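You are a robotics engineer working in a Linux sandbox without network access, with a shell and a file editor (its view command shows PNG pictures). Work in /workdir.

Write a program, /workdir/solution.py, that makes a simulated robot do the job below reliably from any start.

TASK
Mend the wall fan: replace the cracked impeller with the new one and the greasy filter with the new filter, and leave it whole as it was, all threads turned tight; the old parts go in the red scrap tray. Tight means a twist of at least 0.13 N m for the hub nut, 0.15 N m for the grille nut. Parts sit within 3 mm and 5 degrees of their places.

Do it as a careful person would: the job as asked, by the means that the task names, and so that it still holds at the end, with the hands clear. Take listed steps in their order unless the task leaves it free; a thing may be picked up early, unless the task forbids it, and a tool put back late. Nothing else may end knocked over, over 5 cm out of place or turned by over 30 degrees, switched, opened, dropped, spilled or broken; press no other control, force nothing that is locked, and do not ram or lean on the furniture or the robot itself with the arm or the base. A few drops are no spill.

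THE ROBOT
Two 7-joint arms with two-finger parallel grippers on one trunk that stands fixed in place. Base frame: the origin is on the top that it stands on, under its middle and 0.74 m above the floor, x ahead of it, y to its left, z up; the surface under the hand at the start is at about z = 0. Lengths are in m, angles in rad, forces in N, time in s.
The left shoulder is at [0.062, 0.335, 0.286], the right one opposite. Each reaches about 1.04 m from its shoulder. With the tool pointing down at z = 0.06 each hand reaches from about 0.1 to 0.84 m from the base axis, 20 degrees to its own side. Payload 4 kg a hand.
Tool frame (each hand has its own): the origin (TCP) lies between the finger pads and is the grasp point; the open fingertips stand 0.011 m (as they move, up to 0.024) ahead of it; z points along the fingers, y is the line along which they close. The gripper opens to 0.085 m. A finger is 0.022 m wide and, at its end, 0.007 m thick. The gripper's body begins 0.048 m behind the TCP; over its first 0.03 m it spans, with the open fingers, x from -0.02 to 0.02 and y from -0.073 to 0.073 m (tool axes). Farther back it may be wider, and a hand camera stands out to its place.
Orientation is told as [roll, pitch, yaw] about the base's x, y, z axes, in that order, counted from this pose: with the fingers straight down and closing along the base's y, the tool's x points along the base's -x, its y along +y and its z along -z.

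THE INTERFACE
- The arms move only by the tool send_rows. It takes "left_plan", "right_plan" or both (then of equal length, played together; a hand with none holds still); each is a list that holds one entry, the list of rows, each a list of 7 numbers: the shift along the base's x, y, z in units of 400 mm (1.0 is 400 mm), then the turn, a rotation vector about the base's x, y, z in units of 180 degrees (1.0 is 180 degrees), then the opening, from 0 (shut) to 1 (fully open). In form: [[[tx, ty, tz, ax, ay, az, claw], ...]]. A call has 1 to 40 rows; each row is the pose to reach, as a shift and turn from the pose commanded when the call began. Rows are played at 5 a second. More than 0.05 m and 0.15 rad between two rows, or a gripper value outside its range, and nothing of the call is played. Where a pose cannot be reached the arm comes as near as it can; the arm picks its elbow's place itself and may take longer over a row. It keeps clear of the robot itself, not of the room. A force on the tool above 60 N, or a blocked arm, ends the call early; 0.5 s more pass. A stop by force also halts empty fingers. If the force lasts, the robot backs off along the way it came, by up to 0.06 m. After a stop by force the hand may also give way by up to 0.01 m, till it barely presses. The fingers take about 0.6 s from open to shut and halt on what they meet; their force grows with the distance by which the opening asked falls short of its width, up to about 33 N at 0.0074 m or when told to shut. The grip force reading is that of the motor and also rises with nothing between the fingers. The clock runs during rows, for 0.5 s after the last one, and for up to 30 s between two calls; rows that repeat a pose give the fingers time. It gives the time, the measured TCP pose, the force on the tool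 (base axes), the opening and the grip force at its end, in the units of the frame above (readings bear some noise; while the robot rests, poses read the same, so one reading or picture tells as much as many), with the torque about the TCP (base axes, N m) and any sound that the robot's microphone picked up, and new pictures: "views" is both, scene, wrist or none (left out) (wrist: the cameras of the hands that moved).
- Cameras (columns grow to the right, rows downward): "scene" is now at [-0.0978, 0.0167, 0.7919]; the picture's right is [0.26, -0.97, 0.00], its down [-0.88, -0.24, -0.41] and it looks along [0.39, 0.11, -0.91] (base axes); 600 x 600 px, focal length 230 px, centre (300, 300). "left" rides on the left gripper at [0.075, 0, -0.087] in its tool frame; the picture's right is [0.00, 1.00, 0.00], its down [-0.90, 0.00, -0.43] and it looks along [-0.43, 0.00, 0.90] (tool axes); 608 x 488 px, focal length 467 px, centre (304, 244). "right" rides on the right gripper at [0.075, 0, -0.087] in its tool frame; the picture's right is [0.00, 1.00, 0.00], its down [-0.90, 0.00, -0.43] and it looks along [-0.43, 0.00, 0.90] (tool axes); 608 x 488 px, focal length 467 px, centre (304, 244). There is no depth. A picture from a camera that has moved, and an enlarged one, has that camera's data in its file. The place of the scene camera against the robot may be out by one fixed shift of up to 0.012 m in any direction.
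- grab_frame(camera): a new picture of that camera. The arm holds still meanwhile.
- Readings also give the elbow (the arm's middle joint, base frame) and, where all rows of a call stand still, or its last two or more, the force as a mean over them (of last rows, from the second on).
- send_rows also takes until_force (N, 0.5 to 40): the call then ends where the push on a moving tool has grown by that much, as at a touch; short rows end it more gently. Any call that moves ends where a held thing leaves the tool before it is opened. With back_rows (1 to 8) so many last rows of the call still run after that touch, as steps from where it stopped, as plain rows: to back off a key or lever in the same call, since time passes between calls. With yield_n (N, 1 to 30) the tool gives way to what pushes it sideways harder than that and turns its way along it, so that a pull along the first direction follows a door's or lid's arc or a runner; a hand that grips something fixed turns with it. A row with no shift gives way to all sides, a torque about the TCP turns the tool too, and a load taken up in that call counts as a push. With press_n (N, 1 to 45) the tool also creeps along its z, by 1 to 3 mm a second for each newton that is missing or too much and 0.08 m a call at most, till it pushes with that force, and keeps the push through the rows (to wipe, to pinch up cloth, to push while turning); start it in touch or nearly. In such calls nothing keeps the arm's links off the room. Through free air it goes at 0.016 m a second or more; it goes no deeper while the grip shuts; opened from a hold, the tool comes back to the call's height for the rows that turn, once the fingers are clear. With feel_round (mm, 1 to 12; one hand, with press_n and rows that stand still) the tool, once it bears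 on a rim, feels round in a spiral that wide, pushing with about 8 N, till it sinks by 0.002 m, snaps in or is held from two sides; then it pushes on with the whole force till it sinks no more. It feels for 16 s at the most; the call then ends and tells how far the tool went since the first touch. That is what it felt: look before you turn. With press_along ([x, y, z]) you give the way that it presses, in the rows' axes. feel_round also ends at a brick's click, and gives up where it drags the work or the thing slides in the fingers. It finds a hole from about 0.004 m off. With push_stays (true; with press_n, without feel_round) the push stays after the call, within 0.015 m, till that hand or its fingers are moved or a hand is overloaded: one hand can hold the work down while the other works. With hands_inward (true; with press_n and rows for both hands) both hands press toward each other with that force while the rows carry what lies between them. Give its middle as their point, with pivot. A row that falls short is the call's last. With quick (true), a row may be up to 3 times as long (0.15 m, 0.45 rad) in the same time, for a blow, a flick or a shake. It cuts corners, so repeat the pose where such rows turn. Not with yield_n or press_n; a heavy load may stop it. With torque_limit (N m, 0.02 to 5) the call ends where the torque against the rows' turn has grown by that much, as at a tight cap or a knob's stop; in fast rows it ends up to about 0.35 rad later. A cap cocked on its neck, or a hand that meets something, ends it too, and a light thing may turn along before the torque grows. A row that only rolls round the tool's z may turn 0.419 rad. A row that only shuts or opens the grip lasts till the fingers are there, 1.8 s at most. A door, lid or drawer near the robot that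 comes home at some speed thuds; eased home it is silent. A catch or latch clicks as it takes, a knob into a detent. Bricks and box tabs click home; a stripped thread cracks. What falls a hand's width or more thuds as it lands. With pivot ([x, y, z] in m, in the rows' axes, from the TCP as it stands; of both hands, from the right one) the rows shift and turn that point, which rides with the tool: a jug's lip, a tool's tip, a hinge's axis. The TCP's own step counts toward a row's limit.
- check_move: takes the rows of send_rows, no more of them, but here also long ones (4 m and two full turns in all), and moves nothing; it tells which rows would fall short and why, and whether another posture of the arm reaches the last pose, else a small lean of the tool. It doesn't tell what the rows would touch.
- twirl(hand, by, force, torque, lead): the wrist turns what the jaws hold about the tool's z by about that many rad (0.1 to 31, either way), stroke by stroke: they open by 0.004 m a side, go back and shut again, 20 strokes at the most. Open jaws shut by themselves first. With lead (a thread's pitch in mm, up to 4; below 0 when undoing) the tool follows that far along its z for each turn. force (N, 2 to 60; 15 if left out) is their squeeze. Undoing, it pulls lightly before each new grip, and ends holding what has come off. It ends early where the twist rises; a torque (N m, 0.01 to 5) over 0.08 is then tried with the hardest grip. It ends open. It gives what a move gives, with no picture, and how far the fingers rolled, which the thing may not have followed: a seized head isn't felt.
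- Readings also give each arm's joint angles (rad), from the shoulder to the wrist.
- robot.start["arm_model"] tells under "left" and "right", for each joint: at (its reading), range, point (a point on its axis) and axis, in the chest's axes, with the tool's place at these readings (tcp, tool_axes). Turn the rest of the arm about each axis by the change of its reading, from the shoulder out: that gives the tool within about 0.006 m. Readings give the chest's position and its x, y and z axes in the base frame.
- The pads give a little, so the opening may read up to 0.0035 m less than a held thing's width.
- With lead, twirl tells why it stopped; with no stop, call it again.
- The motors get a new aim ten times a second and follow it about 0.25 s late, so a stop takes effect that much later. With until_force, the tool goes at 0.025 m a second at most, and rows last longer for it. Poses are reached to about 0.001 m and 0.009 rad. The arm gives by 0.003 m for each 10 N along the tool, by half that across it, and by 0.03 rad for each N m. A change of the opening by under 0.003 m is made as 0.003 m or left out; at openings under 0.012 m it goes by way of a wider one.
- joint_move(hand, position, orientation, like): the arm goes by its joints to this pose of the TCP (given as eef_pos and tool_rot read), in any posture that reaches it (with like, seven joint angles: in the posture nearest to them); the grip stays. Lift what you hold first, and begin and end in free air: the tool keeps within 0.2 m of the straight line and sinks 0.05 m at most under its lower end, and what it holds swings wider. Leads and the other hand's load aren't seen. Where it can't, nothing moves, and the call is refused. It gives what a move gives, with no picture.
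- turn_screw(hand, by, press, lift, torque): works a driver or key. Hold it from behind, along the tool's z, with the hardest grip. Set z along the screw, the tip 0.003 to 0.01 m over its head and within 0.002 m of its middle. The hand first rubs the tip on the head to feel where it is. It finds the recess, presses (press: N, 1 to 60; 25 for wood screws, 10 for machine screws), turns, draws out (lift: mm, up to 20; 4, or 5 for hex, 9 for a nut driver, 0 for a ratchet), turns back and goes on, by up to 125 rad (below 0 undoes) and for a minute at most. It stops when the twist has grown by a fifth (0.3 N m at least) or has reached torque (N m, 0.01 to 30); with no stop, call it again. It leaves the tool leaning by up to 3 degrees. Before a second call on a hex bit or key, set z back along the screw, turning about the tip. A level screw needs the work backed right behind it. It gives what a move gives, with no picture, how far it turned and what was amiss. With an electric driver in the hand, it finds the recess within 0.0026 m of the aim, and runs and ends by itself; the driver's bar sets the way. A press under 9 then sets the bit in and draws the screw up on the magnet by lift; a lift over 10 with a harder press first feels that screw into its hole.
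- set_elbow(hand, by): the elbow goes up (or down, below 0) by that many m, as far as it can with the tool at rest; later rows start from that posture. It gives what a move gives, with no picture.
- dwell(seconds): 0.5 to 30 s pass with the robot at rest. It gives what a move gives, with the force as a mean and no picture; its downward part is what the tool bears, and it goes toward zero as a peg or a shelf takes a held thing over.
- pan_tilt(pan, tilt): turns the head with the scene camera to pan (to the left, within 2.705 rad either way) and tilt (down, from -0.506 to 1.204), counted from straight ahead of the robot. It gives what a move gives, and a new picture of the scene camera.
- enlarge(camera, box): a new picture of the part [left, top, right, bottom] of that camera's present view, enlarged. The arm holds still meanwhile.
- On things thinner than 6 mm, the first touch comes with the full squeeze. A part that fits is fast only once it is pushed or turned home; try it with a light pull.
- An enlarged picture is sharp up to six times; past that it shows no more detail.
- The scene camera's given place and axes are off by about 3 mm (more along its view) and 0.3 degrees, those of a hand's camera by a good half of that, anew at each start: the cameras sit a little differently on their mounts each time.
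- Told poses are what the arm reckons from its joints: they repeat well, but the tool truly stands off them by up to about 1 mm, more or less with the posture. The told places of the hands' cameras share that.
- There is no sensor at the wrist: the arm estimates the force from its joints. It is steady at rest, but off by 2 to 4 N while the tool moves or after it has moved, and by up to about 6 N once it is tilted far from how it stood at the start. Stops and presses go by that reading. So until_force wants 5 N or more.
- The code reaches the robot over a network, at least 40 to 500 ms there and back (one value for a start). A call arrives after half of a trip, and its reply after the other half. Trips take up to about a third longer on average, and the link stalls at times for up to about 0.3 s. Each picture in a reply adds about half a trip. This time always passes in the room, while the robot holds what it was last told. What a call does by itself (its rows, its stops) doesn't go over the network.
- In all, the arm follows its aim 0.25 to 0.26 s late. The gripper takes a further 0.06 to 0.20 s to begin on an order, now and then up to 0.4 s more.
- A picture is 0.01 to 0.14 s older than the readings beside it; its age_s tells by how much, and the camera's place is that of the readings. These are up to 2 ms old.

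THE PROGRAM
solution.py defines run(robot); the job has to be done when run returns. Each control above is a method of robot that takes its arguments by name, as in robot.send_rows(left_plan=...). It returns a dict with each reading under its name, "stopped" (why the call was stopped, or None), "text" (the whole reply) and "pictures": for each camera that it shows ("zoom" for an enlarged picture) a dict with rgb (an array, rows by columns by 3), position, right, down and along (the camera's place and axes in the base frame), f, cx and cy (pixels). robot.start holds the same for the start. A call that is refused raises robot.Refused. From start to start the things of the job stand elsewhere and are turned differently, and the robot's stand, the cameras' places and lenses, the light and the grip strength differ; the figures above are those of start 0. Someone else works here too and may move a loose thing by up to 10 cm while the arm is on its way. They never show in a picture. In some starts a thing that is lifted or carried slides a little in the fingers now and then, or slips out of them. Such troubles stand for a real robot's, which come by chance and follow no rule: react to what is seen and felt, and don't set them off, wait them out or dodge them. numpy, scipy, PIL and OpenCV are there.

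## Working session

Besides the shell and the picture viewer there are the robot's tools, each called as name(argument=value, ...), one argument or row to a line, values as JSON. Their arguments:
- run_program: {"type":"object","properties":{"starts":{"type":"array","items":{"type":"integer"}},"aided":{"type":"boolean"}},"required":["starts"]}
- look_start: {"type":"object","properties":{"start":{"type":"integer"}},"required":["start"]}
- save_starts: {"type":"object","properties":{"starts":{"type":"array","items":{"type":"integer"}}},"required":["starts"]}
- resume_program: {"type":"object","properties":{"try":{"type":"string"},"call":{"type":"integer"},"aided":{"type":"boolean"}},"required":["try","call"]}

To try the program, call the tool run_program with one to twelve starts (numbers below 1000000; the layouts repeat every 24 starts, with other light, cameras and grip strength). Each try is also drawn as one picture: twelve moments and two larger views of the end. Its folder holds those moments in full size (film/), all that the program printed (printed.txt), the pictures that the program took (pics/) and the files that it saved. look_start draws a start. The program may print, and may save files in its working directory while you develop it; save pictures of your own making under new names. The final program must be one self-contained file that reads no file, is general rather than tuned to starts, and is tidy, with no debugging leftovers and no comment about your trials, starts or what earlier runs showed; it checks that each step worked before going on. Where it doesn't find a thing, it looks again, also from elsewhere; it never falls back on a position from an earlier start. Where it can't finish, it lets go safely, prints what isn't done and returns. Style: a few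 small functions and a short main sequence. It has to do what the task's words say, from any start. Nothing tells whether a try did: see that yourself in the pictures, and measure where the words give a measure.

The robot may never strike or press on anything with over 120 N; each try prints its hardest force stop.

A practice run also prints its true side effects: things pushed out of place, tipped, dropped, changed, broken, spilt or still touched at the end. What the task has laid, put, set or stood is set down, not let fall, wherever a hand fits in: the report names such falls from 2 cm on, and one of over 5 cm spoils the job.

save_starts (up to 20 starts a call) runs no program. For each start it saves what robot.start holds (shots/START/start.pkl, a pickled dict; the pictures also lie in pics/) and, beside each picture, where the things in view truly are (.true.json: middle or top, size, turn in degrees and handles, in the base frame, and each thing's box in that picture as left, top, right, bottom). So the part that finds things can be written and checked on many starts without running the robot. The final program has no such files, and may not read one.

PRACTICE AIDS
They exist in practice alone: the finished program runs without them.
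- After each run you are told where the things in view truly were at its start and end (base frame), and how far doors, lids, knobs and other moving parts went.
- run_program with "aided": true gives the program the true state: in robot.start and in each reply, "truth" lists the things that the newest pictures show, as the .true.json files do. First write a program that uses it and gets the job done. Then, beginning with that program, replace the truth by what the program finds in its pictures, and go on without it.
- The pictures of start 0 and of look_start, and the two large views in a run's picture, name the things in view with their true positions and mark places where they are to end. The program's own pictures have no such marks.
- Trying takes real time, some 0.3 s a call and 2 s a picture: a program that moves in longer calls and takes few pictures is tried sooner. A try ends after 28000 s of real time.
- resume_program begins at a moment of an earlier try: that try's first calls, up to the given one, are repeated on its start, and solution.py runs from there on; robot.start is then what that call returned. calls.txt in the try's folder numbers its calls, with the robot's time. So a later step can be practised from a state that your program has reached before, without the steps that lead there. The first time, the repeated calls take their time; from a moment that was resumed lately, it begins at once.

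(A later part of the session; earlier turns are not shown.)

View /tmp/m0.png

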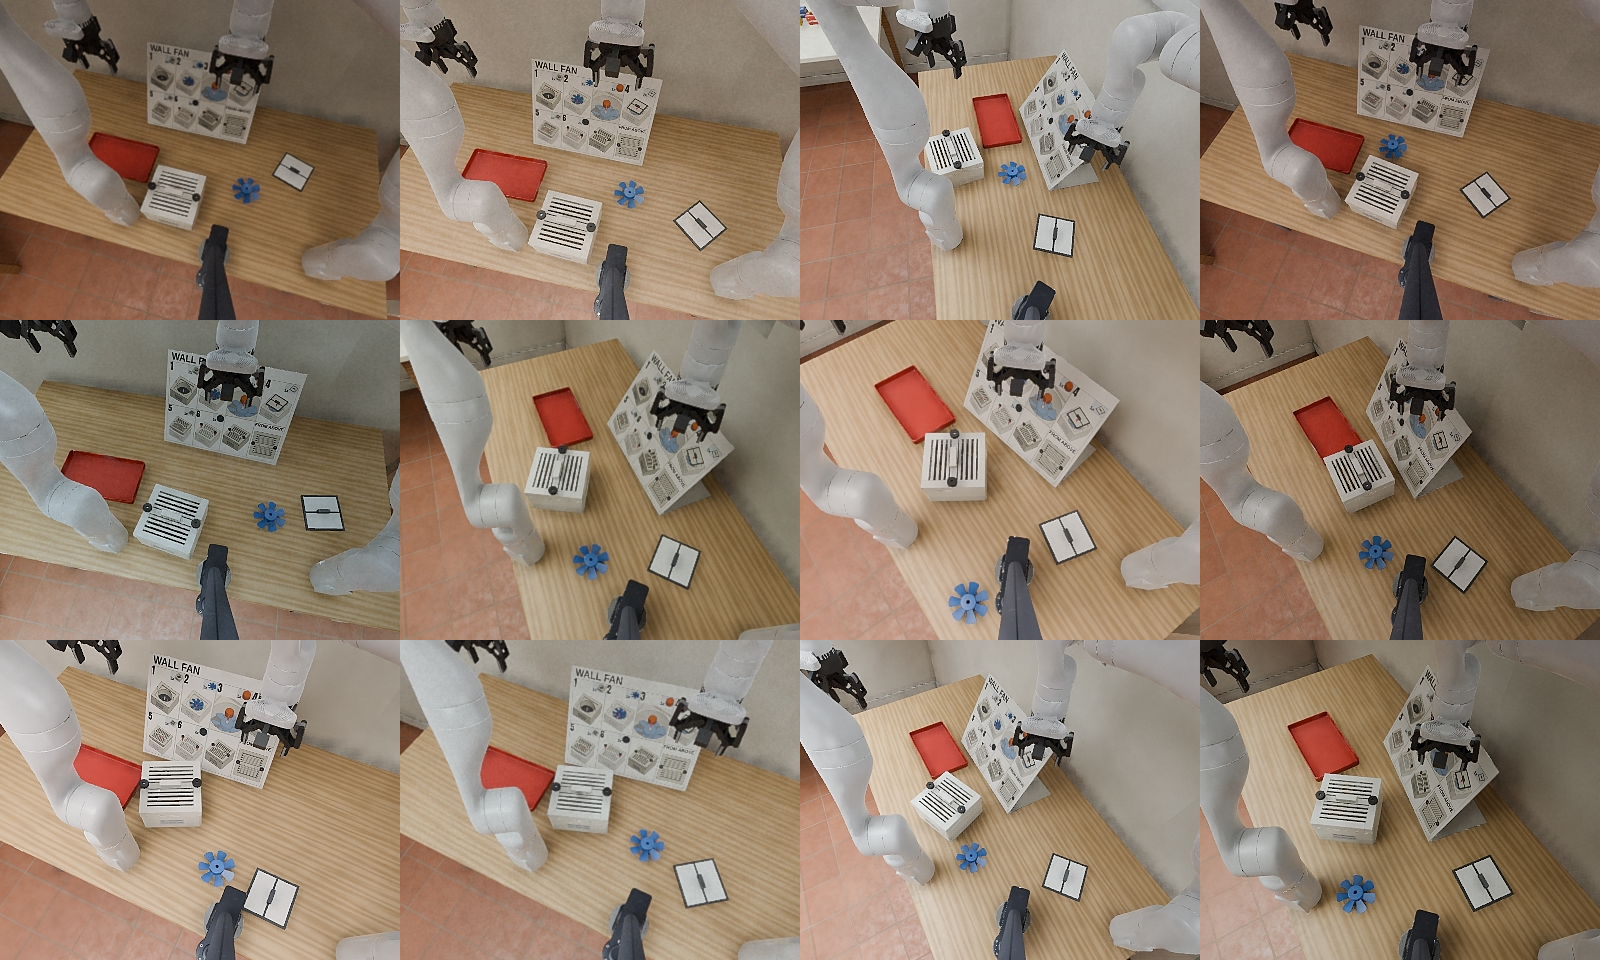

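View /tmp/m1.png

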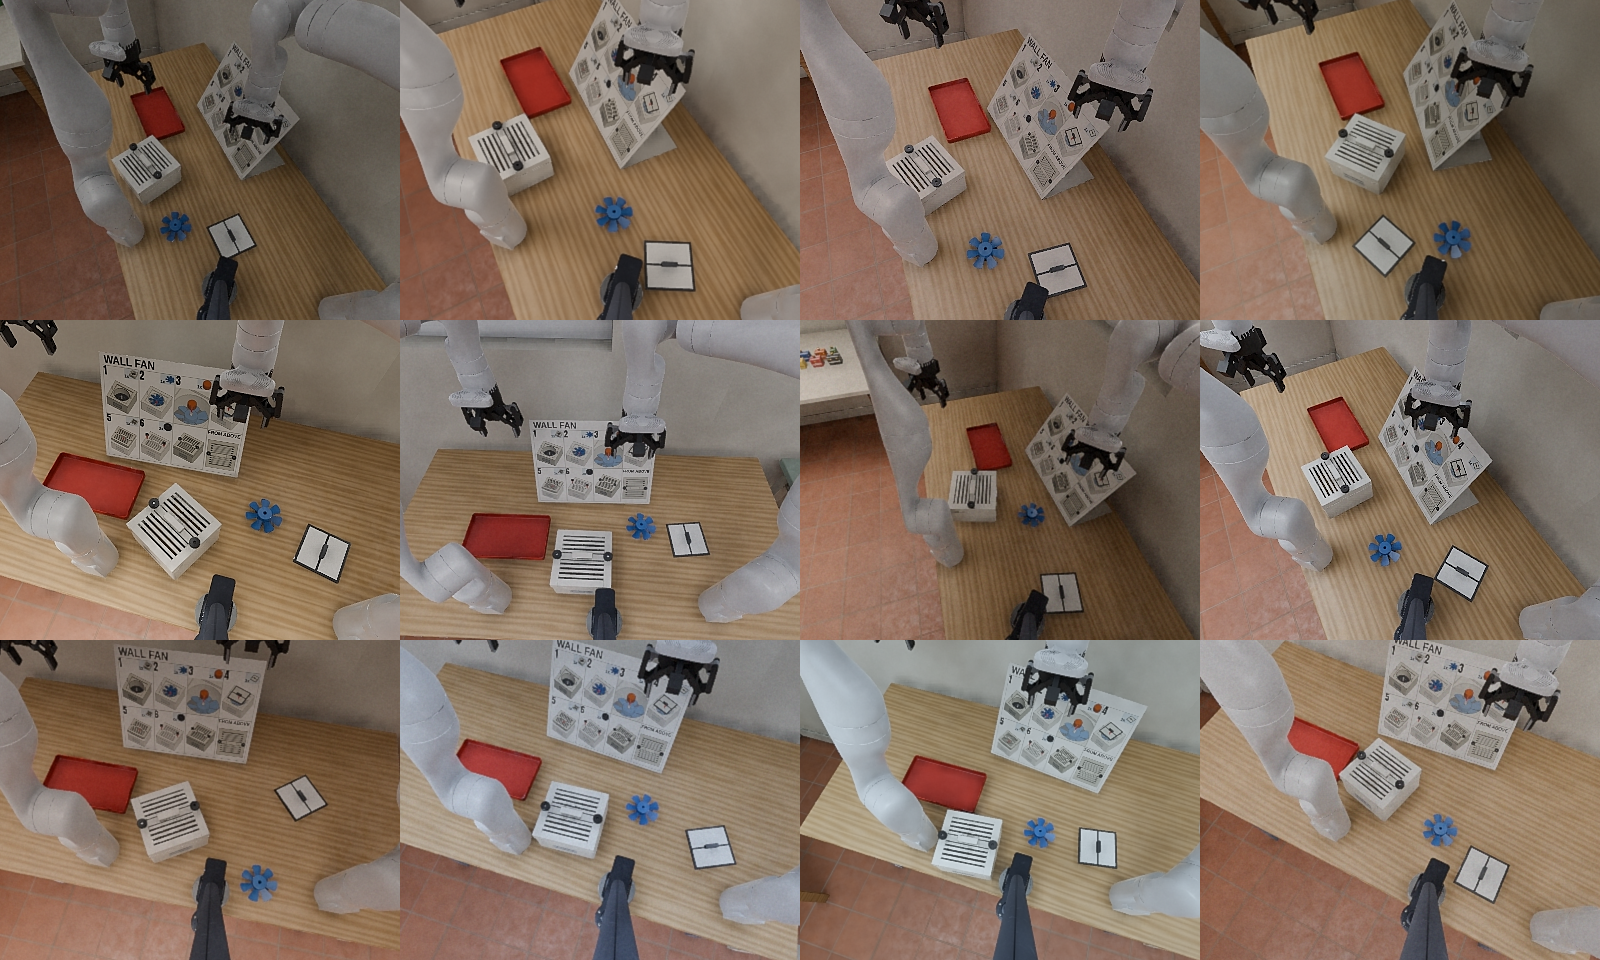

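```bash
mkdir -p /workdir/dev; cd /workdir; cat > dev/lib0.py <<'EOF'
import numpy as np, pickle, cv2
from scipy.spatial.transform import Rotation as Rot
R0 = np.diag([-1.0, 1.0, -1.0])
def rpy2R(rpy): return Rot.from_euler('xyz', rpy).as_matrix() @ R0
class Arm:
    def __init__(s, robot, side):
        s.r, s.side = robot, side
        s.take(robot.start); s.claw = min(1.0, s.width/0.085)
    def take(s, rep):
        s.rep = rep; k = s.side
        s.p = np.array(rep[k+'_eef_pos']); s.R = rpy2R(rep[k+'_tool_rot'])
        s.width = rep[k+'_width']; s.f = np.array(rep[k+'_wrist_force']); s.q = np.array(rep[k+'_joint angles'])
        return rep
    def rows(s, p, R, claw, step, astep):
        d = np.array(p) - s.p; rv = Rot.from_matrix(R @ s.R.T).as_rotvec()
        n = max(1, int(np.ceil(max(np.linalg.norm(d)/step, np.linalg.norm(rv)/astep))))
        return [[*(d*i/n/0.4), *(rv*i/n/np.pi), claw] for i in range(1, n+1)]
    def move(s, p=None, R=None, claw=None, step=0.04, astep=0.13, hold=0, **kw):
        p = s.p if p is None else p; R = s.R if R is None else R
        if claw is not None: s.claw = claw
        rows = s.rows(p, R, s.claw, step, astep); rows += [rows[-1]]*hold
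        rows = [[float(v) for v in r] for r in rows]
        rep = s.take(s.r.send_rows(**{s.side+'_plan': [rows]}, **kw))
        print(s.side, 'move', np.round(p,4), '->', s.p, rep[s.side+'_tool_rot'], 'f', s.f, 'w', s.width, 'q', s.q, 'stop', rep['stopped'])
        return rep
    def pic(s, name=None):
        rep = s.r.grab_frame(camera=s.side)
        if name: save(rep, name)
        return rep['pictures'][s.side]
def save(rep, name):
    pickle.dump(rep, open(name+'.pkl', 'wb'))
def truth(rep, name):
    return [t for t in rep['truth'] if t['name']==name]
EOF
cat > dev/e1.py <<'EOF'
def run(robot):
    print(robot.start.get('truth'))
    L, Rr = Arm(robot,'left'), Arm(robot,'right')
    rep = Rr.move([0.3,-0.25,0.35])
    print(rep['text'])
    rep = robot.enlarge(camera='scene', box=[240,155,375,270]); print(rep['text'])
    # leaflet by the left camera
    L.move([0.30,0.3,0.35], rpy2R([0,-0.5,0]))
    L.move([0.36,0.18,0.28], rpy2R([0,-0.5,0])); L.pic('leaf')
    for box in ([0,0,304,244],[304,0,608,244],[150,100,454,344]):
        robot.enlarge(camera='left', box=box)
    L.move([0.25,0.17,0.25], rpy2R([0,0,0])); L.pic('fan1')
    L.move([0.141,0.17,0.25], rpy2R([0,0,0])); L.pic('fan2')
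    L.move([0.141,0.17,0.18], rpy2R([0,0,0])); L.pic('fan3')
    Rr.move([0.23,-0.064,0.12], rpy2R([0,0,0])); Rr.pic('imp')
    Rr.move([0.36,-0.226,0.15], rpy2R([0,0,0])); Rr.pic('fil')
EOF
cat dev/lib0.py dev/e1.py > solution.py
```

```text
(no output)
```

run_program(
  starts=[0],
  aided=true,
)

```text
start 0: the program ran to its end; ended at 18 s after 18 calls; force stops 0; side effects: none; picture: runs/004_start0/film.png
truly, at the start (base frame, m): fan housing middle [0.141, 0.17, 0.055], turned -90.0 degrees; new impeller middle [0.252, -0.064, 0.012], turned -11.0 degrees; new filter middle [0.376, -0.226, 0.011], turned 70.0 degrees; fan grille middle [0.141, 0.17, 0.097], turned -90.0 degrees; grille nut middle [0.141, 0.244, 0.107], turned -90.0 degrees; grille nut middle [0.14, 0.096, 0.107], turned -90.0 degrees; greasy filter middle [0.141, 0.17, 0.083], turned -90.0 degrees; red scrap tray top [0.26, 0.44, 0.004], turned -90.0 degrees; red scrap tray middle [0.26, 0.44, 0.013], turned -90.0 degrees; leaflet middle [0.545, 0.185, 0.133], turned -89.0 degrees
truly, at the end (base frame, m): fan housing middle [0.141, 0.17, 0.055], turned -90.0 degrees; new impeller middle [0.252, -0.064, 0.012], turned -11.0 degrees; new filter middle [0.376, -0.226, 0.011], turned 70.0 degrees; fan grille middle [0.141, 0.17, 0.097], turned -90.0 degrees; grille nut middle [0.141, 0.244, 0.107], turned -90.0 degrees; grille nut middle [0.14, 0.096, 0.107], turned -90.0 degrees; greasy filter middle [0.141, 0.17, 0.083], turned -90.0 degrees; red scrap tray top [0.26, 0.44, 0.004], turned -90.0 degrees; red scrap tray middle [0.26, 0.44, 0.013], turned -90.0 degrees; leaflet middle [0.545, 0.185, 0.133], turned -89.0 degrees
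 0.15], 'yaw': -90.0}, {'name': 'red scrap tray', 'centre': [0.26, 0.44, 0.013], 'size': [0.28, 0.16, 0.025], 'yaw': -90.0, 'tilt': 0, 'foot_top_z': [0.0, 0.025]}, {'name': 'leaflet', 'centre': [0.545, 0.185, 0.133], 'size': [0.42, 0.193, 0.265], 'yaw': -89.0, 'tilt': 0, 'foot_top_z': [0.0, 0.265]}]
right move [ 0.3  -0.25  0.35] -> [ 0.3001 -0.2508  0.35  ] [0.005, 0.0, 0.0] f [ 1.7  0.7 -1.4] w 0.0852 q [ 0.574 -0.152  0.22   1.855  0.028  1.433  2.782] stop None
clock: 2.4
left_eef_pos: [0.4036, 0.4684, 0.2996]
left_tool_rot: [0.0, 0.0, 0.0]
left_wrist_force: [0.0, 0.2, -0.3]
left_torque: [0.0, -0.02, 0.0]
left_width: 0.0852
left_grip_force: 0.1
left_joint angles: [0.372, 0.215, 0.934, 1.723, -0.178, 1.295, -2.541]
left_elbow: [0.151, 0.3031, 0.6961]
right_eef_pos: [0.3001, -0.2508, 0.35]
right_tool_rot: [0.005, 0.0, 0.0]
right_wrist_force: [1.7, 0.7, -1.4]
right_torque: [0.14, 0.36, -0.16]
right_width: 0.0852
right_grip_force: 0.1
right_joint angles: [0.574, -0.152, 0.22, 1.855, 0.028, 1.433, 2.782]
right_elbow: [0.0111, -0.3681, 0.7019]
right joints allow a turn about the tool's z of: [5.934, -0.349]
chest position: [0.0001, 0.0003, 0.2859]
chest axes: [[1.0, -0.0001, 0.0], [0.0001, 1.0, 0.0], [0.0, 0.0, 1.0]]
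head pan, tilt: [0.262, 1.15]
4.44 times; it has an f, cx and cy of its own
left move [0.3  0.3  0.35] -> [0.3001 0.3003 0.3503] [0.007, -0.502, -0.003] f [ 0.6 -1.5 -2.6] w 0.0852 q [-0.232 -0.567 -0.199  2.187 -0.14   1.012 -3.06 ] stop None
left move [0.36 0.18 0.28] -> [0.3607 0.1802 0.2795] [0.002, -0.499, 0.0] f [ 0.7 -0.1 -1. ] w 0.0852 q [-0.881 -0.543 -1.028  2.194 -0.525  0.785 -3.046] stop None
left move [0.25 0.17 0.25] -> [0.2495 0.17   0.2502] [-0.007, -0.007, 0.005] f [-0.1 -1.4  0.8] w 0.0852 q [-1.197 -0.702 -1.077  2.108 -0.62   1.44  -2.813] stop None
left move [0.141 0.17  0.25 ] -> [0.141  0.1692 0.2496] [0.0, 0.002, -0.003] f [ 1.4 -2.4 -0.5] w 0.0852 q [-0.86  -0.894 -0.757  2.243 -0.565  1.625 -2.847] stop None
left move [0.141 0.17  0.18 ] -> [0.1408 0.17   0.1808] [0.002, 0.01, -0.004] f [ 0.1 -1.3  0.8] w 0.0852 q [-0.899 -0.883 -0.948  2.414 -0.686  1.407 -2.82 ] stop None
right move [ 0.23  -0.064  0.12 ] -> [ 0.2295 -0.0639  0.1196] [-0.005, 0.002, 0.0] f [ 0.8 -0.8 -0.6] w 0.0852 q [ 0.976  0.325 -0.031  2.196  0.021  0.627  2.119] stop None
right move [ 0.36  -0.226  0.15 ] -> [ 0.3609 -0.2262  0.1505] [0.003, 0.002, 0.003] f [-0.9  1.8 -2. ] w 0.0852 q [ 0.354  0.257  0.035  2.147 -0.019  0.738  2.838] stop None
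```

```bash
cd /workdir; ls runs/004_start0 runs/004_start0/pics; cat runs/004_start0/calls.txt
```

```text
runs/004_start0:
calls.txt
fan1.pkl
fan2.pkl
fan3.pkl
fil.pkl
film
film.png
imp.pkl
leaf.pkl
pics
printed.txt
solution.py

runs/004_start0/pics:
000_left.json
000_left.png
000_right.json
000_right.png
000_scene.json
000_scene.png
002_zoom.json
002_zoom.png
006_left.json
006_left.png
007_zoom.json
007_zoom.png
008_zoom.json
008_zoom.png
009_zoom.json
009_zoom.png
011_left.json
011_left.png
014_left.json
014_left.png
016_left.json
016_left.png
018_right.json
018_right.png
021_right.json
021_right.png
1 2.4 s send_rows
2 2.6 s enlarge
3 5.1 s send_rows
4 6.6 s send_rows
5 6.8 s grab_frame
6 7.2 s enlarge
7 7.5 s enlarge
8 7.8 s enlarge
9 9.5 s send_rows
10 9.7 s grab_frame
11 11.1 s send_rows
12 11.3 s grab_frame
13 12.5 s send_rows
14 12.8 s grab_frame
15 15.3 s send_rows
16 15.5 s grab_frame
17 17.7 s send_rows
18 17.9 s grab_frame
```

View /workdir/runs/004_start0/pics/002_zoom.png

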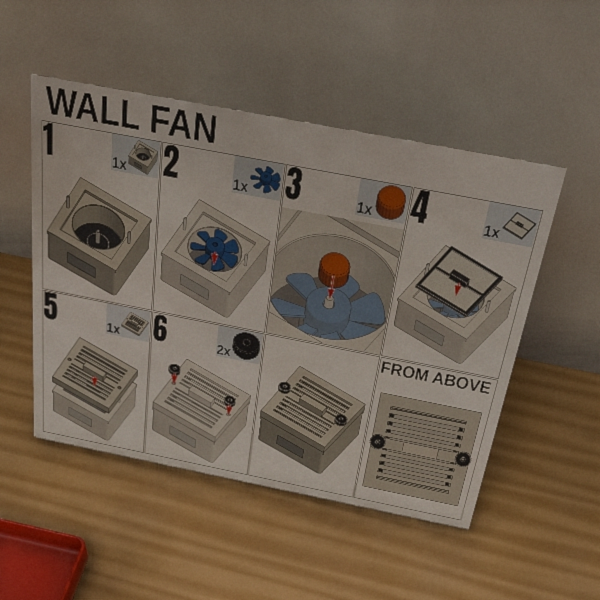

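View /workdir/runs/004_start0/pics/006_left.png

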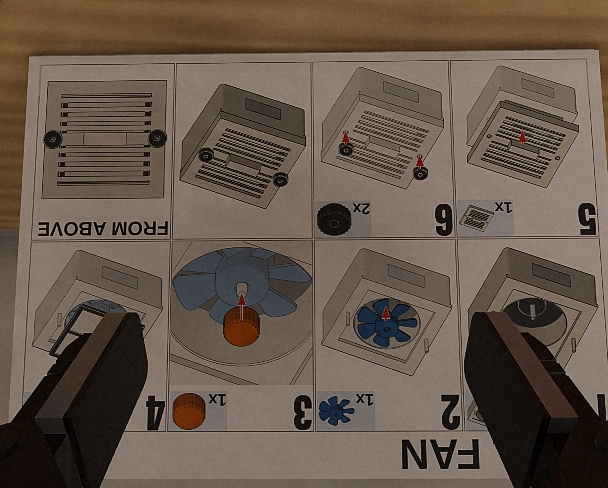

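```bash
cd /workdir; cat > dev/mont.py <<'EOF'
import sys
from PIL import Image
def mont(files, out, cols=2, scale=1.0):
    ims=[Image.open(f).convert('RGB') for f in files]
    if scale!=1: ims=[i.resize((int(i.width*scale),int(i.height*scale)),Image.LANCZOS) for i in ims]
    w=max(i.width for i in ims); h=max(i.height for i in ims)
    rows=(len(ims)+cols-1)//cols
    W=Image.new('RGB',(w*cols,h*rows))
    for k,im in enumerate(ims): W.paste(im,((k%cols)*w,(k//cols)*h))
    W.save(out)
if __name__=='__main__':
    mont(sys.argv[4:], sys.argv[1], int(sys.argv[2]), float(sys.argv[3]))
EOF
cd runs/004_start0/pics; python3 /workdir/dev/mont.py /tmp/a.png 2 1 011_left.png 016_left.png 018_right.png 021_right.png
```

```text
(no output)
```

View /tmp/a.png

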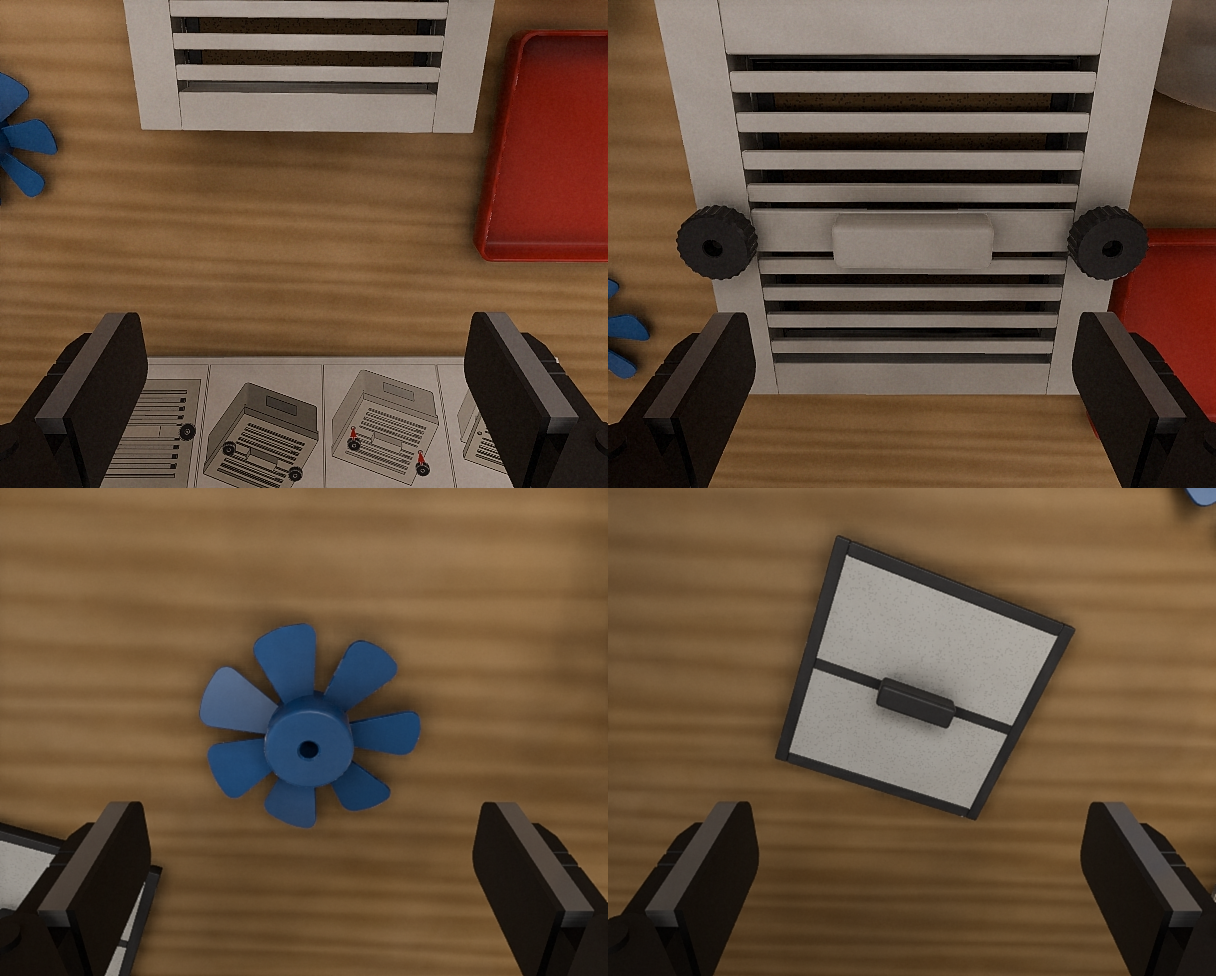

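```bash
cd /workdir/runs/004_start0/pics; python3 -c "
from PIL import Image
Image.open('009_zoom.png').rotate(180).save('/tmp/z1.png')
Image.open('008_zoom.png').rotate(180).save('/tmp/z2.png')
print(Image.open('008_zoom.png').size)
"; python3 /workdir/dev/mont.py /tmp/a.png 2 1.3 /tmp/z1.png /tmp/z2.png; cat 009_zoom.json
```

```text
(608, 488)
{"position": [0.253, 0.1808, 0.3204], "right": [0.0026, 1.0, -0.0057], "down": [0.5862, 0.0031, 0.8102], "along": [0.8102, -0.0054, -0.5862], "f": 934.0, "cx": 308.0, "cy": 288.0, "age_s": 0.138}
```

View /tmp/a.png

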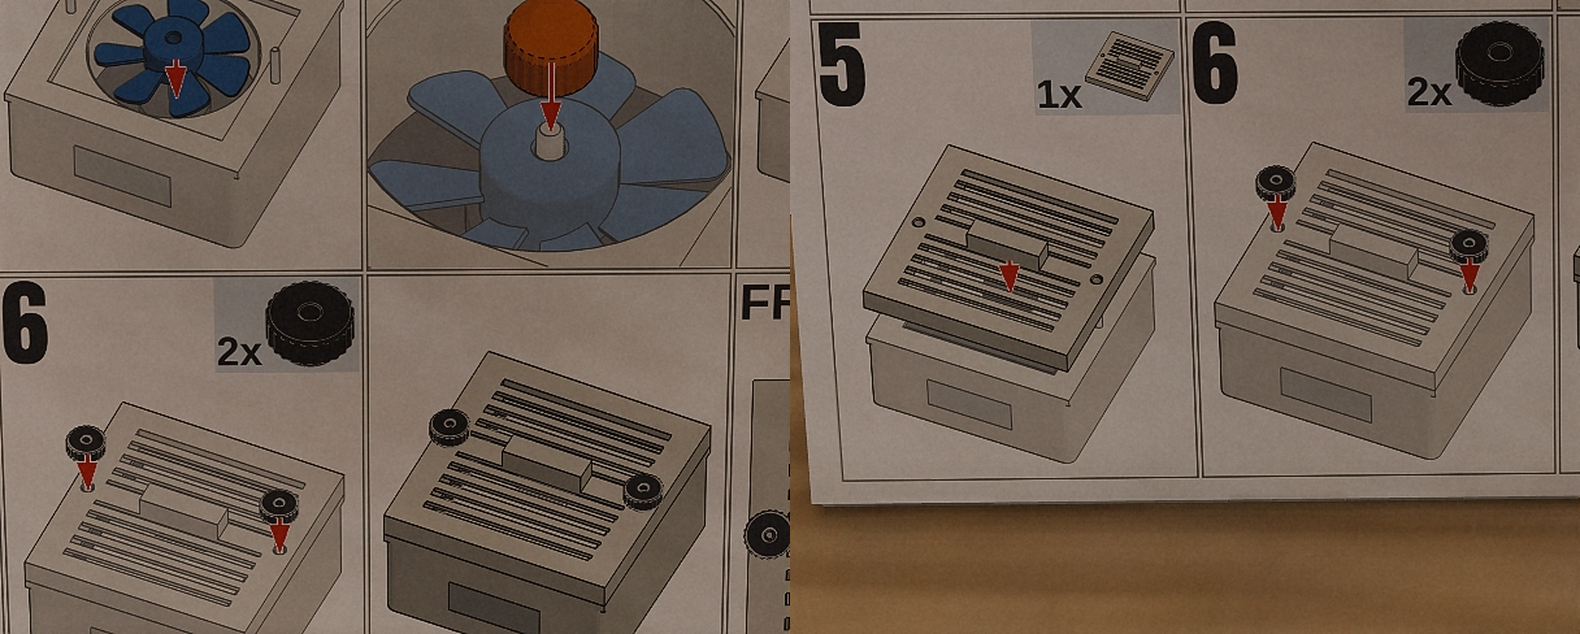

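View /workdir/runs/004_start0/film.png

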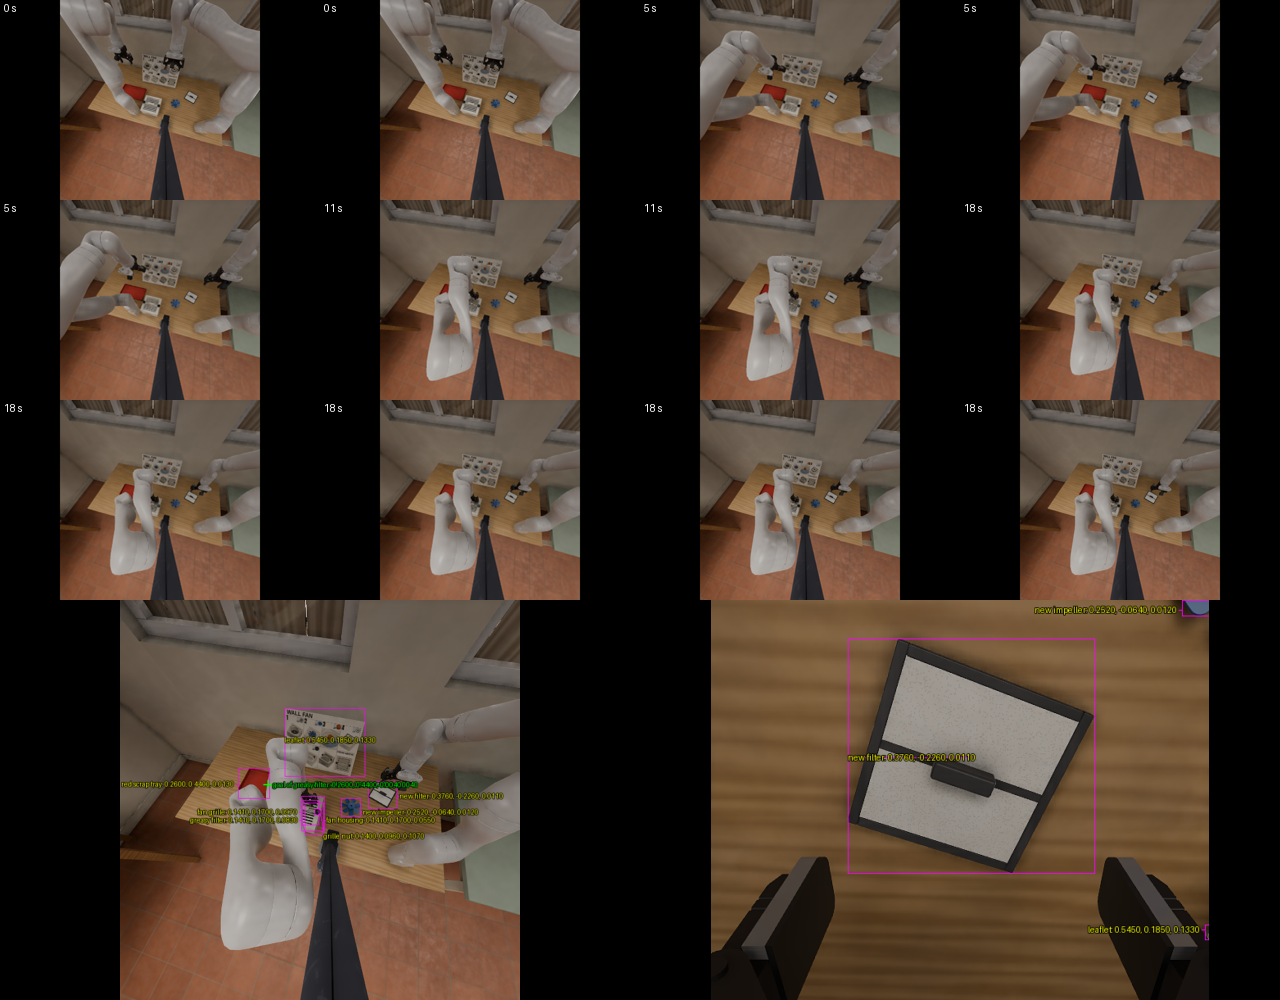

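```bash
cd /workdir; cat > dev/e2.py <<'EOF'
def short(rep, side):
    return ' | '.join(l for l in rep['text'].split('\n') if not l.startswith(('left' if side=='right' else 'right','chest','head')))
def run(robot):
    L, A = Arm(robot,'left'), Arm(robot,'right')
    L.move([0.35,0.62,0.32])
    nut = min(truth(robot.start,'grille nut'), key=lambda t:t['centre'][1])['centre']
    R = rpy2R([0,0,np.pi/2])
    A.move([0.25,0.0,0.30], R)
    A.move([nut[0],nut[1],0.17], R, claw=0.5); A.pic()
    A.move([nut[0],nut[1],0.126], R, step=0.02); A.pic()
    A.move(claw=0.0, hold=2); A.pic()
    for i in range(3):
        rep = A.take(robot.twirl(hand='right', by=-12.0, force=20, lead=-1.0)); print(short(rep,'right'))
        rep = robot.grab_frame(camera='right'); print(truth(rep,'grille nut'))
        if A.width < 0.029: break
EOF
cat dev/lib0.py dev/e2.py > solution.py
```

```text
(no output)
```

run_program(
  starts=[0],
  aided=true,
)

```text
start 0: the program ran to its end; ended at 227 s after 14 calls; force stops 0; side effects: none; picture: runs/005_start0/film.png
truly, at the start (base frame, m): fan housing middle [0.141, 0.17, 0.055], turned -90.0 degrees; new impeller middle [0.252, -0.064, 0.012], turned -11.0 degrees; new filter middle [0.376, -0.226, 0.011], turned 70.0 degrees; fan grille middle [0.141, 0.17, 0.097], turned -90.0 degrees; grille nut middle [0.141, 0.244, 0.107], turned -90.0 degrees; grille nut middle [0.14, 0.096, 0.107], turned -90.0 degrees; greasy filter middle [0.141, 0.17, 0.083], turned -90.0 degrees; red scrap tray top [0.26, 0.44, 0.004], turned -90.0 degrees; red scrap tray middle [0.26, 0.44, 0.013], turned -90.0 degrees; leaflet middle [0.545, 0.185, 0.133], turned -89.0 degrees
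truly, at the end (base frame, m): fan housing middle [0.141, 0.169, 0.055], turned -90.0 degrees; new impeller middle [0.252, -0.064, 0.012], turned -11.0 degrees; new filter middle [0.376, -0.226, 0.011], turned 70.0 degrees; fan grille middle [0.141, 0.169, 0.097], turned -90.0 degrees; grille nut middle [0.141, 0.243, 0.107], turned -90.0 degrees; grille nut middle [0.14, 0.095, 0.113], turned 173.0 degrees; greasy filter middle [0.141, 0.17, 0.083], turned -91.0 degrees; red scrap tray top [0.26, 0.44, 0.004], turned -90.0 degrees; red scrap tray middle [0.26, 0.44, 0.013], turned -90.0 degrees; leaflet middle [0.545, 0.185, 0.133], turned -89.0 degrees
 -0.6] w 0.0427 q [ 0.668  0.815 -1.253  1.73   0.817  1.239  2.578] stop None
right move [0.14  0.096 0.126] -> [0.1404 0.0961 0.1263] [0.003, -0.002, 1.571] f [ 1.4 -0.4 -0.5] w 0.0427 q [ 0.686  0.867 -1.194  1.796  0.894  1.136  2.525] stop None
right move [0.1404 0.0961 0.1263] -> [0.1403 0.0957 0.1266] [-0.004, -0.005, 1.571] f [ 2.9 -0.3 -0.7] w 0.0269 q [ 0.688  0.862 -1.192  1.801  0.897  1.134  2.519] stop None
clock: 86.5 | right_eef_pos: [0.14, 0.0951, 0.1283] | right_tool_rot: [0.018, -0.01, 0.981] | right_wrist_force: [1.0, 0.0, -1.0] | right_mean force: [1.08, -0.02, -1.01] | right_torque: [0.12, 0.32, 0.03] | right_width: 0.0396 | right_grip_force: 0.0 | right_joint angles: [0.721, 0.766, -1.056, 1.813, 0.777, 1.021, 2.035] | right_elbow: [0.2819, -0.1459, 0.593] | fingers rolled: -12.008 | strokes: 6
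[{'name': 'grille nut', 'centre': [0.141, 0.244, 0.107], 'size': [0.027, 0.027, 0.016], 'yaw': -90.0, 'tilt': 0, 'foot_top_z': [0.099, 0.115]}, {'name': 'grille nut', 'centre': [0.14, 0.096, 0.109], 'size': [0.027, 0.027, 0.016], 'yaw': -123.0, 'tilt': 0, 'foot_top_z': [0.101, 0.117]}]
clock: 155.4 | right_eef_pos: [0.1406, 0.0957, 0.1298] | right_tool_rot: [0.016, 0.002, 0.421] | right_wrist_force: [-0.6, 0.8, -2.3] | right_mean force: [-0.61, 0.81, -2.28] | right_torque: [0.17, -0.24, -0.11] | right_width: 0.0403 | right_grip_force: 0.0 | right_joint angles: [0.789, 0.693, -0.911, 1.81, 0.654, 0.958, 1.583] | right_elbow: [0.2519, -0.147, 0.613] | fingers rolled: -12.008 | strokes: 5
[{'name': 'grille nut', 'centre': [0.141, 0.244, 0.107], 'size': [0.027, 0.027, 0.016], 'yaw': -90.0, 'tilt': 0, 'foot_top_z': [0.099, 0.115]}, {'name': 'grille nut', 'centre': [0.14, 0.096, 0.111], 'size': [0.027, 0.027, 0.016], 'yaw': -155.0, 'tilt': 0, 'foot_top_z': [0.103, 0.119]}]
clock: 226.2 | right_eef_pos: [0.14, 0.0954, 0.1323] | right_tool_rot: [0.011, 0.011, -0.145] | right_wrist_force: [1.3, 1.2, -2.1] | right_mean force: [1.21, 1.33, -2.1] | right_torque: [0.08, 0.33, 0.01] | right_width: 0.0403 | right_grip_force: 0.1 | right_joint angles: [0.867, 0.632, -0.768, 1.806, 0.531, 0.913, 1.129] | right_elbow: [0.224, -0.148, 0.6281] | fingers rolled: -12.008 | strokes: 6
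[{'name': 'grille nut', 'centre': [0.141, 0.243, 0.107], 'size': [0.027, 0.027, 0.016], 'yaw': -90.0, 'tilt': 0, 'foot_top_z': [0.099, 0.115]}, {'name': 'grille nut', 'centre': [0.14, 0.095, 0.113], 'size': [0.027, 0.027, 0.016], 'yaw': 173.0, 'tilt': 0, 'foot_top_z': [0.105, 0.121]}]
```

```bash
cd /workdir; cat runs/005_start0/calls.txt; ls runs/005_start0/pics/*.png; head -c 1500 runs/005_start0/printed.txt; cd runs/005_start0/pics; python3 /workdir/dev/mont.py /tmp/a.png 3 0.8 $(ls *_right.png | tail -n +2)
```

```text
1 1.6 s send_rows
2 5.3 s send_rows
3 7.0 s send_rows
4 7.2 s grab_frame
5 8.6 s send_rows
6 8.9 s grab_frame
7 10.7 s send_rows
8 11.0 s grab_frame
9 86.5 s twirl
10 86.7 s grab_frame
11 155.4 s twirl
12 155.6 s grab_frame
13 226.2 s twirl
14 226.4 s grab_frame
runs/005_start0/pics/000_left.png
runs/005_start0/pics/000_right.png
runs/005_start0/pics/000_scene.png
runs/005_start0/pics/005_right.png
runs/005_start0/pics/007_right.png
runs/005_start0/pics/010_right.png
runs/005_start0/pics/013_right.png
runs/005_start0/pics/016_right.png
runs/005_start0/pics/019_right.png
left move [0.35 0.62 0.32] -> [0.3504 0.6203 0.3202] [-0.003, -0.002, 0.0] f [ 0.3 -2.8  0.1] w 0.0852 q [-0.084  0.33   0.981  1.552 -0.278  1.41  -2.056] stop None
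right move [0.25 0.   0.3 ] -> [ 0.2502 -0.0005  0.3003] [0.0, -0.004, 1.575] f [ 1.7  0.5 -2.6] w 0.0852 q [ 0.129  0.572 -1.47   1.644  0.574  1.45   3.061] stop None
right move [0.14  0.096 0.17 ] -> [0.1394 0.096  0.1692] [0.002, 0.009, 1.571] f [ 1.9  0.8 -0.6] w 0.0427 q [ 0.668  0.815 -1.253  1.73   0.817  1.239  2.578] stop None
right move [0.14  0.096 0.126] -> [0.1404 0.0961 0.1263] [0.003, -0.002, 1.571] f [ 1.4 -0.4 -0.5] w 0.0427 q [ 0.686  0.867 -1.194  1.796  0.894  1.136  2.525] stop None
right move [0.1404 0.0961 0.1263] -> [0.1403 0.0957 0.1266] [-0.004, -0.005, 1.571] f [ 2.9 -0.3 -0.7] w 0.0269 q [ 0.688  0.862 -1.192  1.801  0.897  1.134  2.519] stop None
clock: 86.5 | right_eef_pos: [0.14, 0.0951, 0.1283] | right_tool_rot: [0.018, -0.01, 0.981] | right_wrist_force: [1.0, 0.0, -1.0] | right_mean force: [1.08, -0.02, -1.01] | right_torque: [0.12, 0.32, 0.03] | right_width: 0.0396 | right_grip_force: 0.0 | right_joint angles: [0.721, 0.766, -1.056, 1.813, 0.777, 1.021, 2.035] | right_elbow: [0.2819, -0.1459, 0.593] | fingers rolled: -12.008 | strokes: 6
[{'name': 'grille nut', 'centre': [0.141, 0.244, 0.107], 'size': [0.027, 0.027, 0.016], 'yaw': -90.0, 'tilt': 0, 'foot_top_z': [0.099, 0.115]}, {'name': 'grille nut', 'centre': [0.14, 0.096, 0.109], 'size': [0.027, 0.027, 0.016], 'yaw': -123.0, 
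```

View /tmp/a.png

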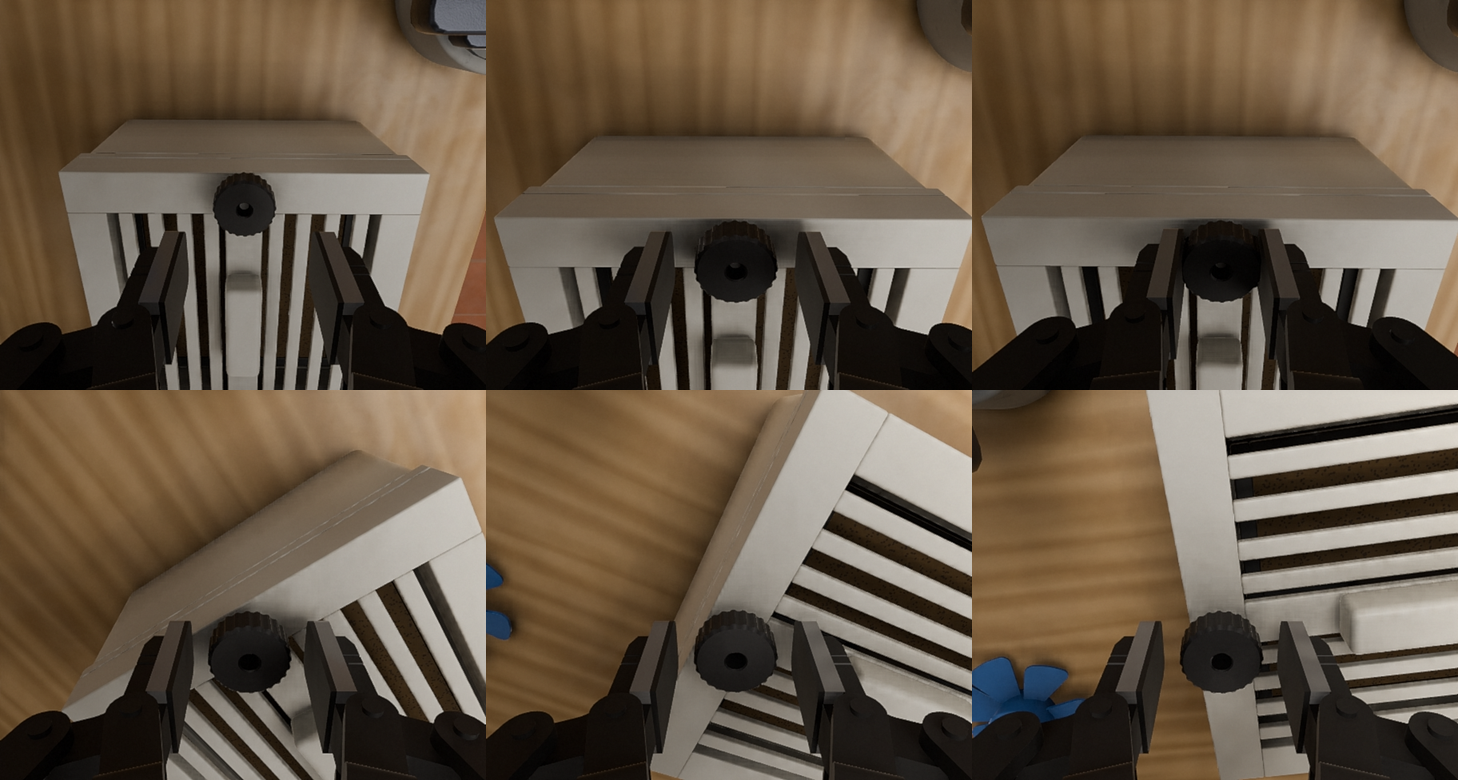

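```bash
cd /workdir; cat > dev/e3.py <<'EOF'
import time
def short(rep, side):
    return ' | '.join(l for l in rep['text'].split('\n') if not l.startswith(('left' if side=='right' else 'right','chest','head')))
def tr(rep, *names):
    return [(t['name'], t['centre'], t['yaw'], t['tilt']) for t in rep['truth'] if t['name'] in names or not names and 'centre' in t]
def run(robot):
    L, A = Arm(robot,'left'), Arm(robot,'right')
    for i in range(3):
        t0=time.time()
        rep = A.take(robot.twirl(hand='right', by=-31.0, force=20, lead=-1.0)); print(short(rep,'right'), time.time()-t0)
        rep = robot.grab_frame(camera='right'); print(tr(rep,'grille nut'))
        if A.width < 0.029: break
    A.claw = 0
    A.move(A.p+[0,0,0.03], step=0.01); A.pic()
EOF
cat dev/lib0.py dev/e3.py > solution.py
```

```text
(no output)
```

resume_program(
  try="005_start0",
  call=14,
  aided=true,
)

```text
start 0: the program ran to its end; ended at 237 s after 4 calls; force stops 0; side effects: wf nut1 is still touched; picture: runs/006_start0/film.png
truly, at the start (base frame, m): fan housing middle [0.141, 0.17, 0.055], turned -90.0 degrees; new impeller middle [0.252, -0.064, 0.012], turned -11.0 degrees; new filter middle [0.376, -0.226, 0.011], turned 70.0 degrees; fan grille middle [0.141, 0.17, 0.097], turned -90.0 degrees; grille nut middle [0.141, 0.244, 0.107], turned -90.0 degrees; grille nut middle [0.14, 0.096, 0.107], turned -90.0 degrees; greasy filter middle [0.141, 0.17, 0.083], turned -90.0 degrees; red scrap tray top [0.26, 0.44, 0.004], turned -90.0 degrees; red scrap tray middle [0.26, 0.44, 0.013], turned -90.0 degrees; leaflet middle [0.545, 0.185, 0.133], turned -89.0 degrees
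truly, at the end (base frame, m): fan housing middle [0.141, 0.169, 0.055], turned -90.0 degrees; new impeller middle [0.252, -0.064, 0.012], turned -11.0 degrees; new filter middle [0.376, -0.226, 0.011], turned 70.0 degrees; fan grille middle [0.141, 0.169, 0.097], turned -90.0 degrees; grille nut middle [0.141, 0.243, 0.107], turned -90.0 degrees; grille nut middle [0.141, 0.095, 0.148], turned -67.0 degrees; greasy filter middle [0.141, 0.17, 0.083], turned -91.0 degrees; red scrap tray top [0.26, 0.44, 0.004], turned -90.0 degrees; red scrap tray middle [0.26, 0.44, 0.013], turned -90.0 degrees; leaflet middle [0.545, 0.185, 0.133], turned -89.0 degrees
clock: 235.1 | right_eef_pos: [0.1407, 0.0953, 0.1381] | right_tool_rot: [0.005, -0.012, 1.948] | right_wrist_force: [0.9, 0.1, -3.2] | right_torque: [0.13, 0.06, 0.07] | right_width: 0.0269 | right_grip_force: 32.7 | right_joint angles: [0.651, 0.89, -1.276, 1.791, 0.92, 1.192, 2.878] | right_elbow: [0.3231, -0.142, 0.555] | fingers rolled: -2.094 | strokes: 2 | stopped: it has come off its thread and is still held 15.306452751159668
[('grille nut', [0.141, 0.243, 0.107], -90.0, 0), ('grille nut', [0.14, 0.096, 0.119], -67.0, 1)]
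right move [0.1407 0.0953 0.1681] -> [0.141  0.0948 0.1678] [0.005, -0.012, 1.948] f [ 0.1  0.7 -3.7] w 0.0269 q [ 0.632  0.852 -1.318  1.751  0.867  1.251  2.916] stop None
```

```bash
ls /workdir/runs
```

```text
002_start1
004_start0
005_start0
006_start0
```

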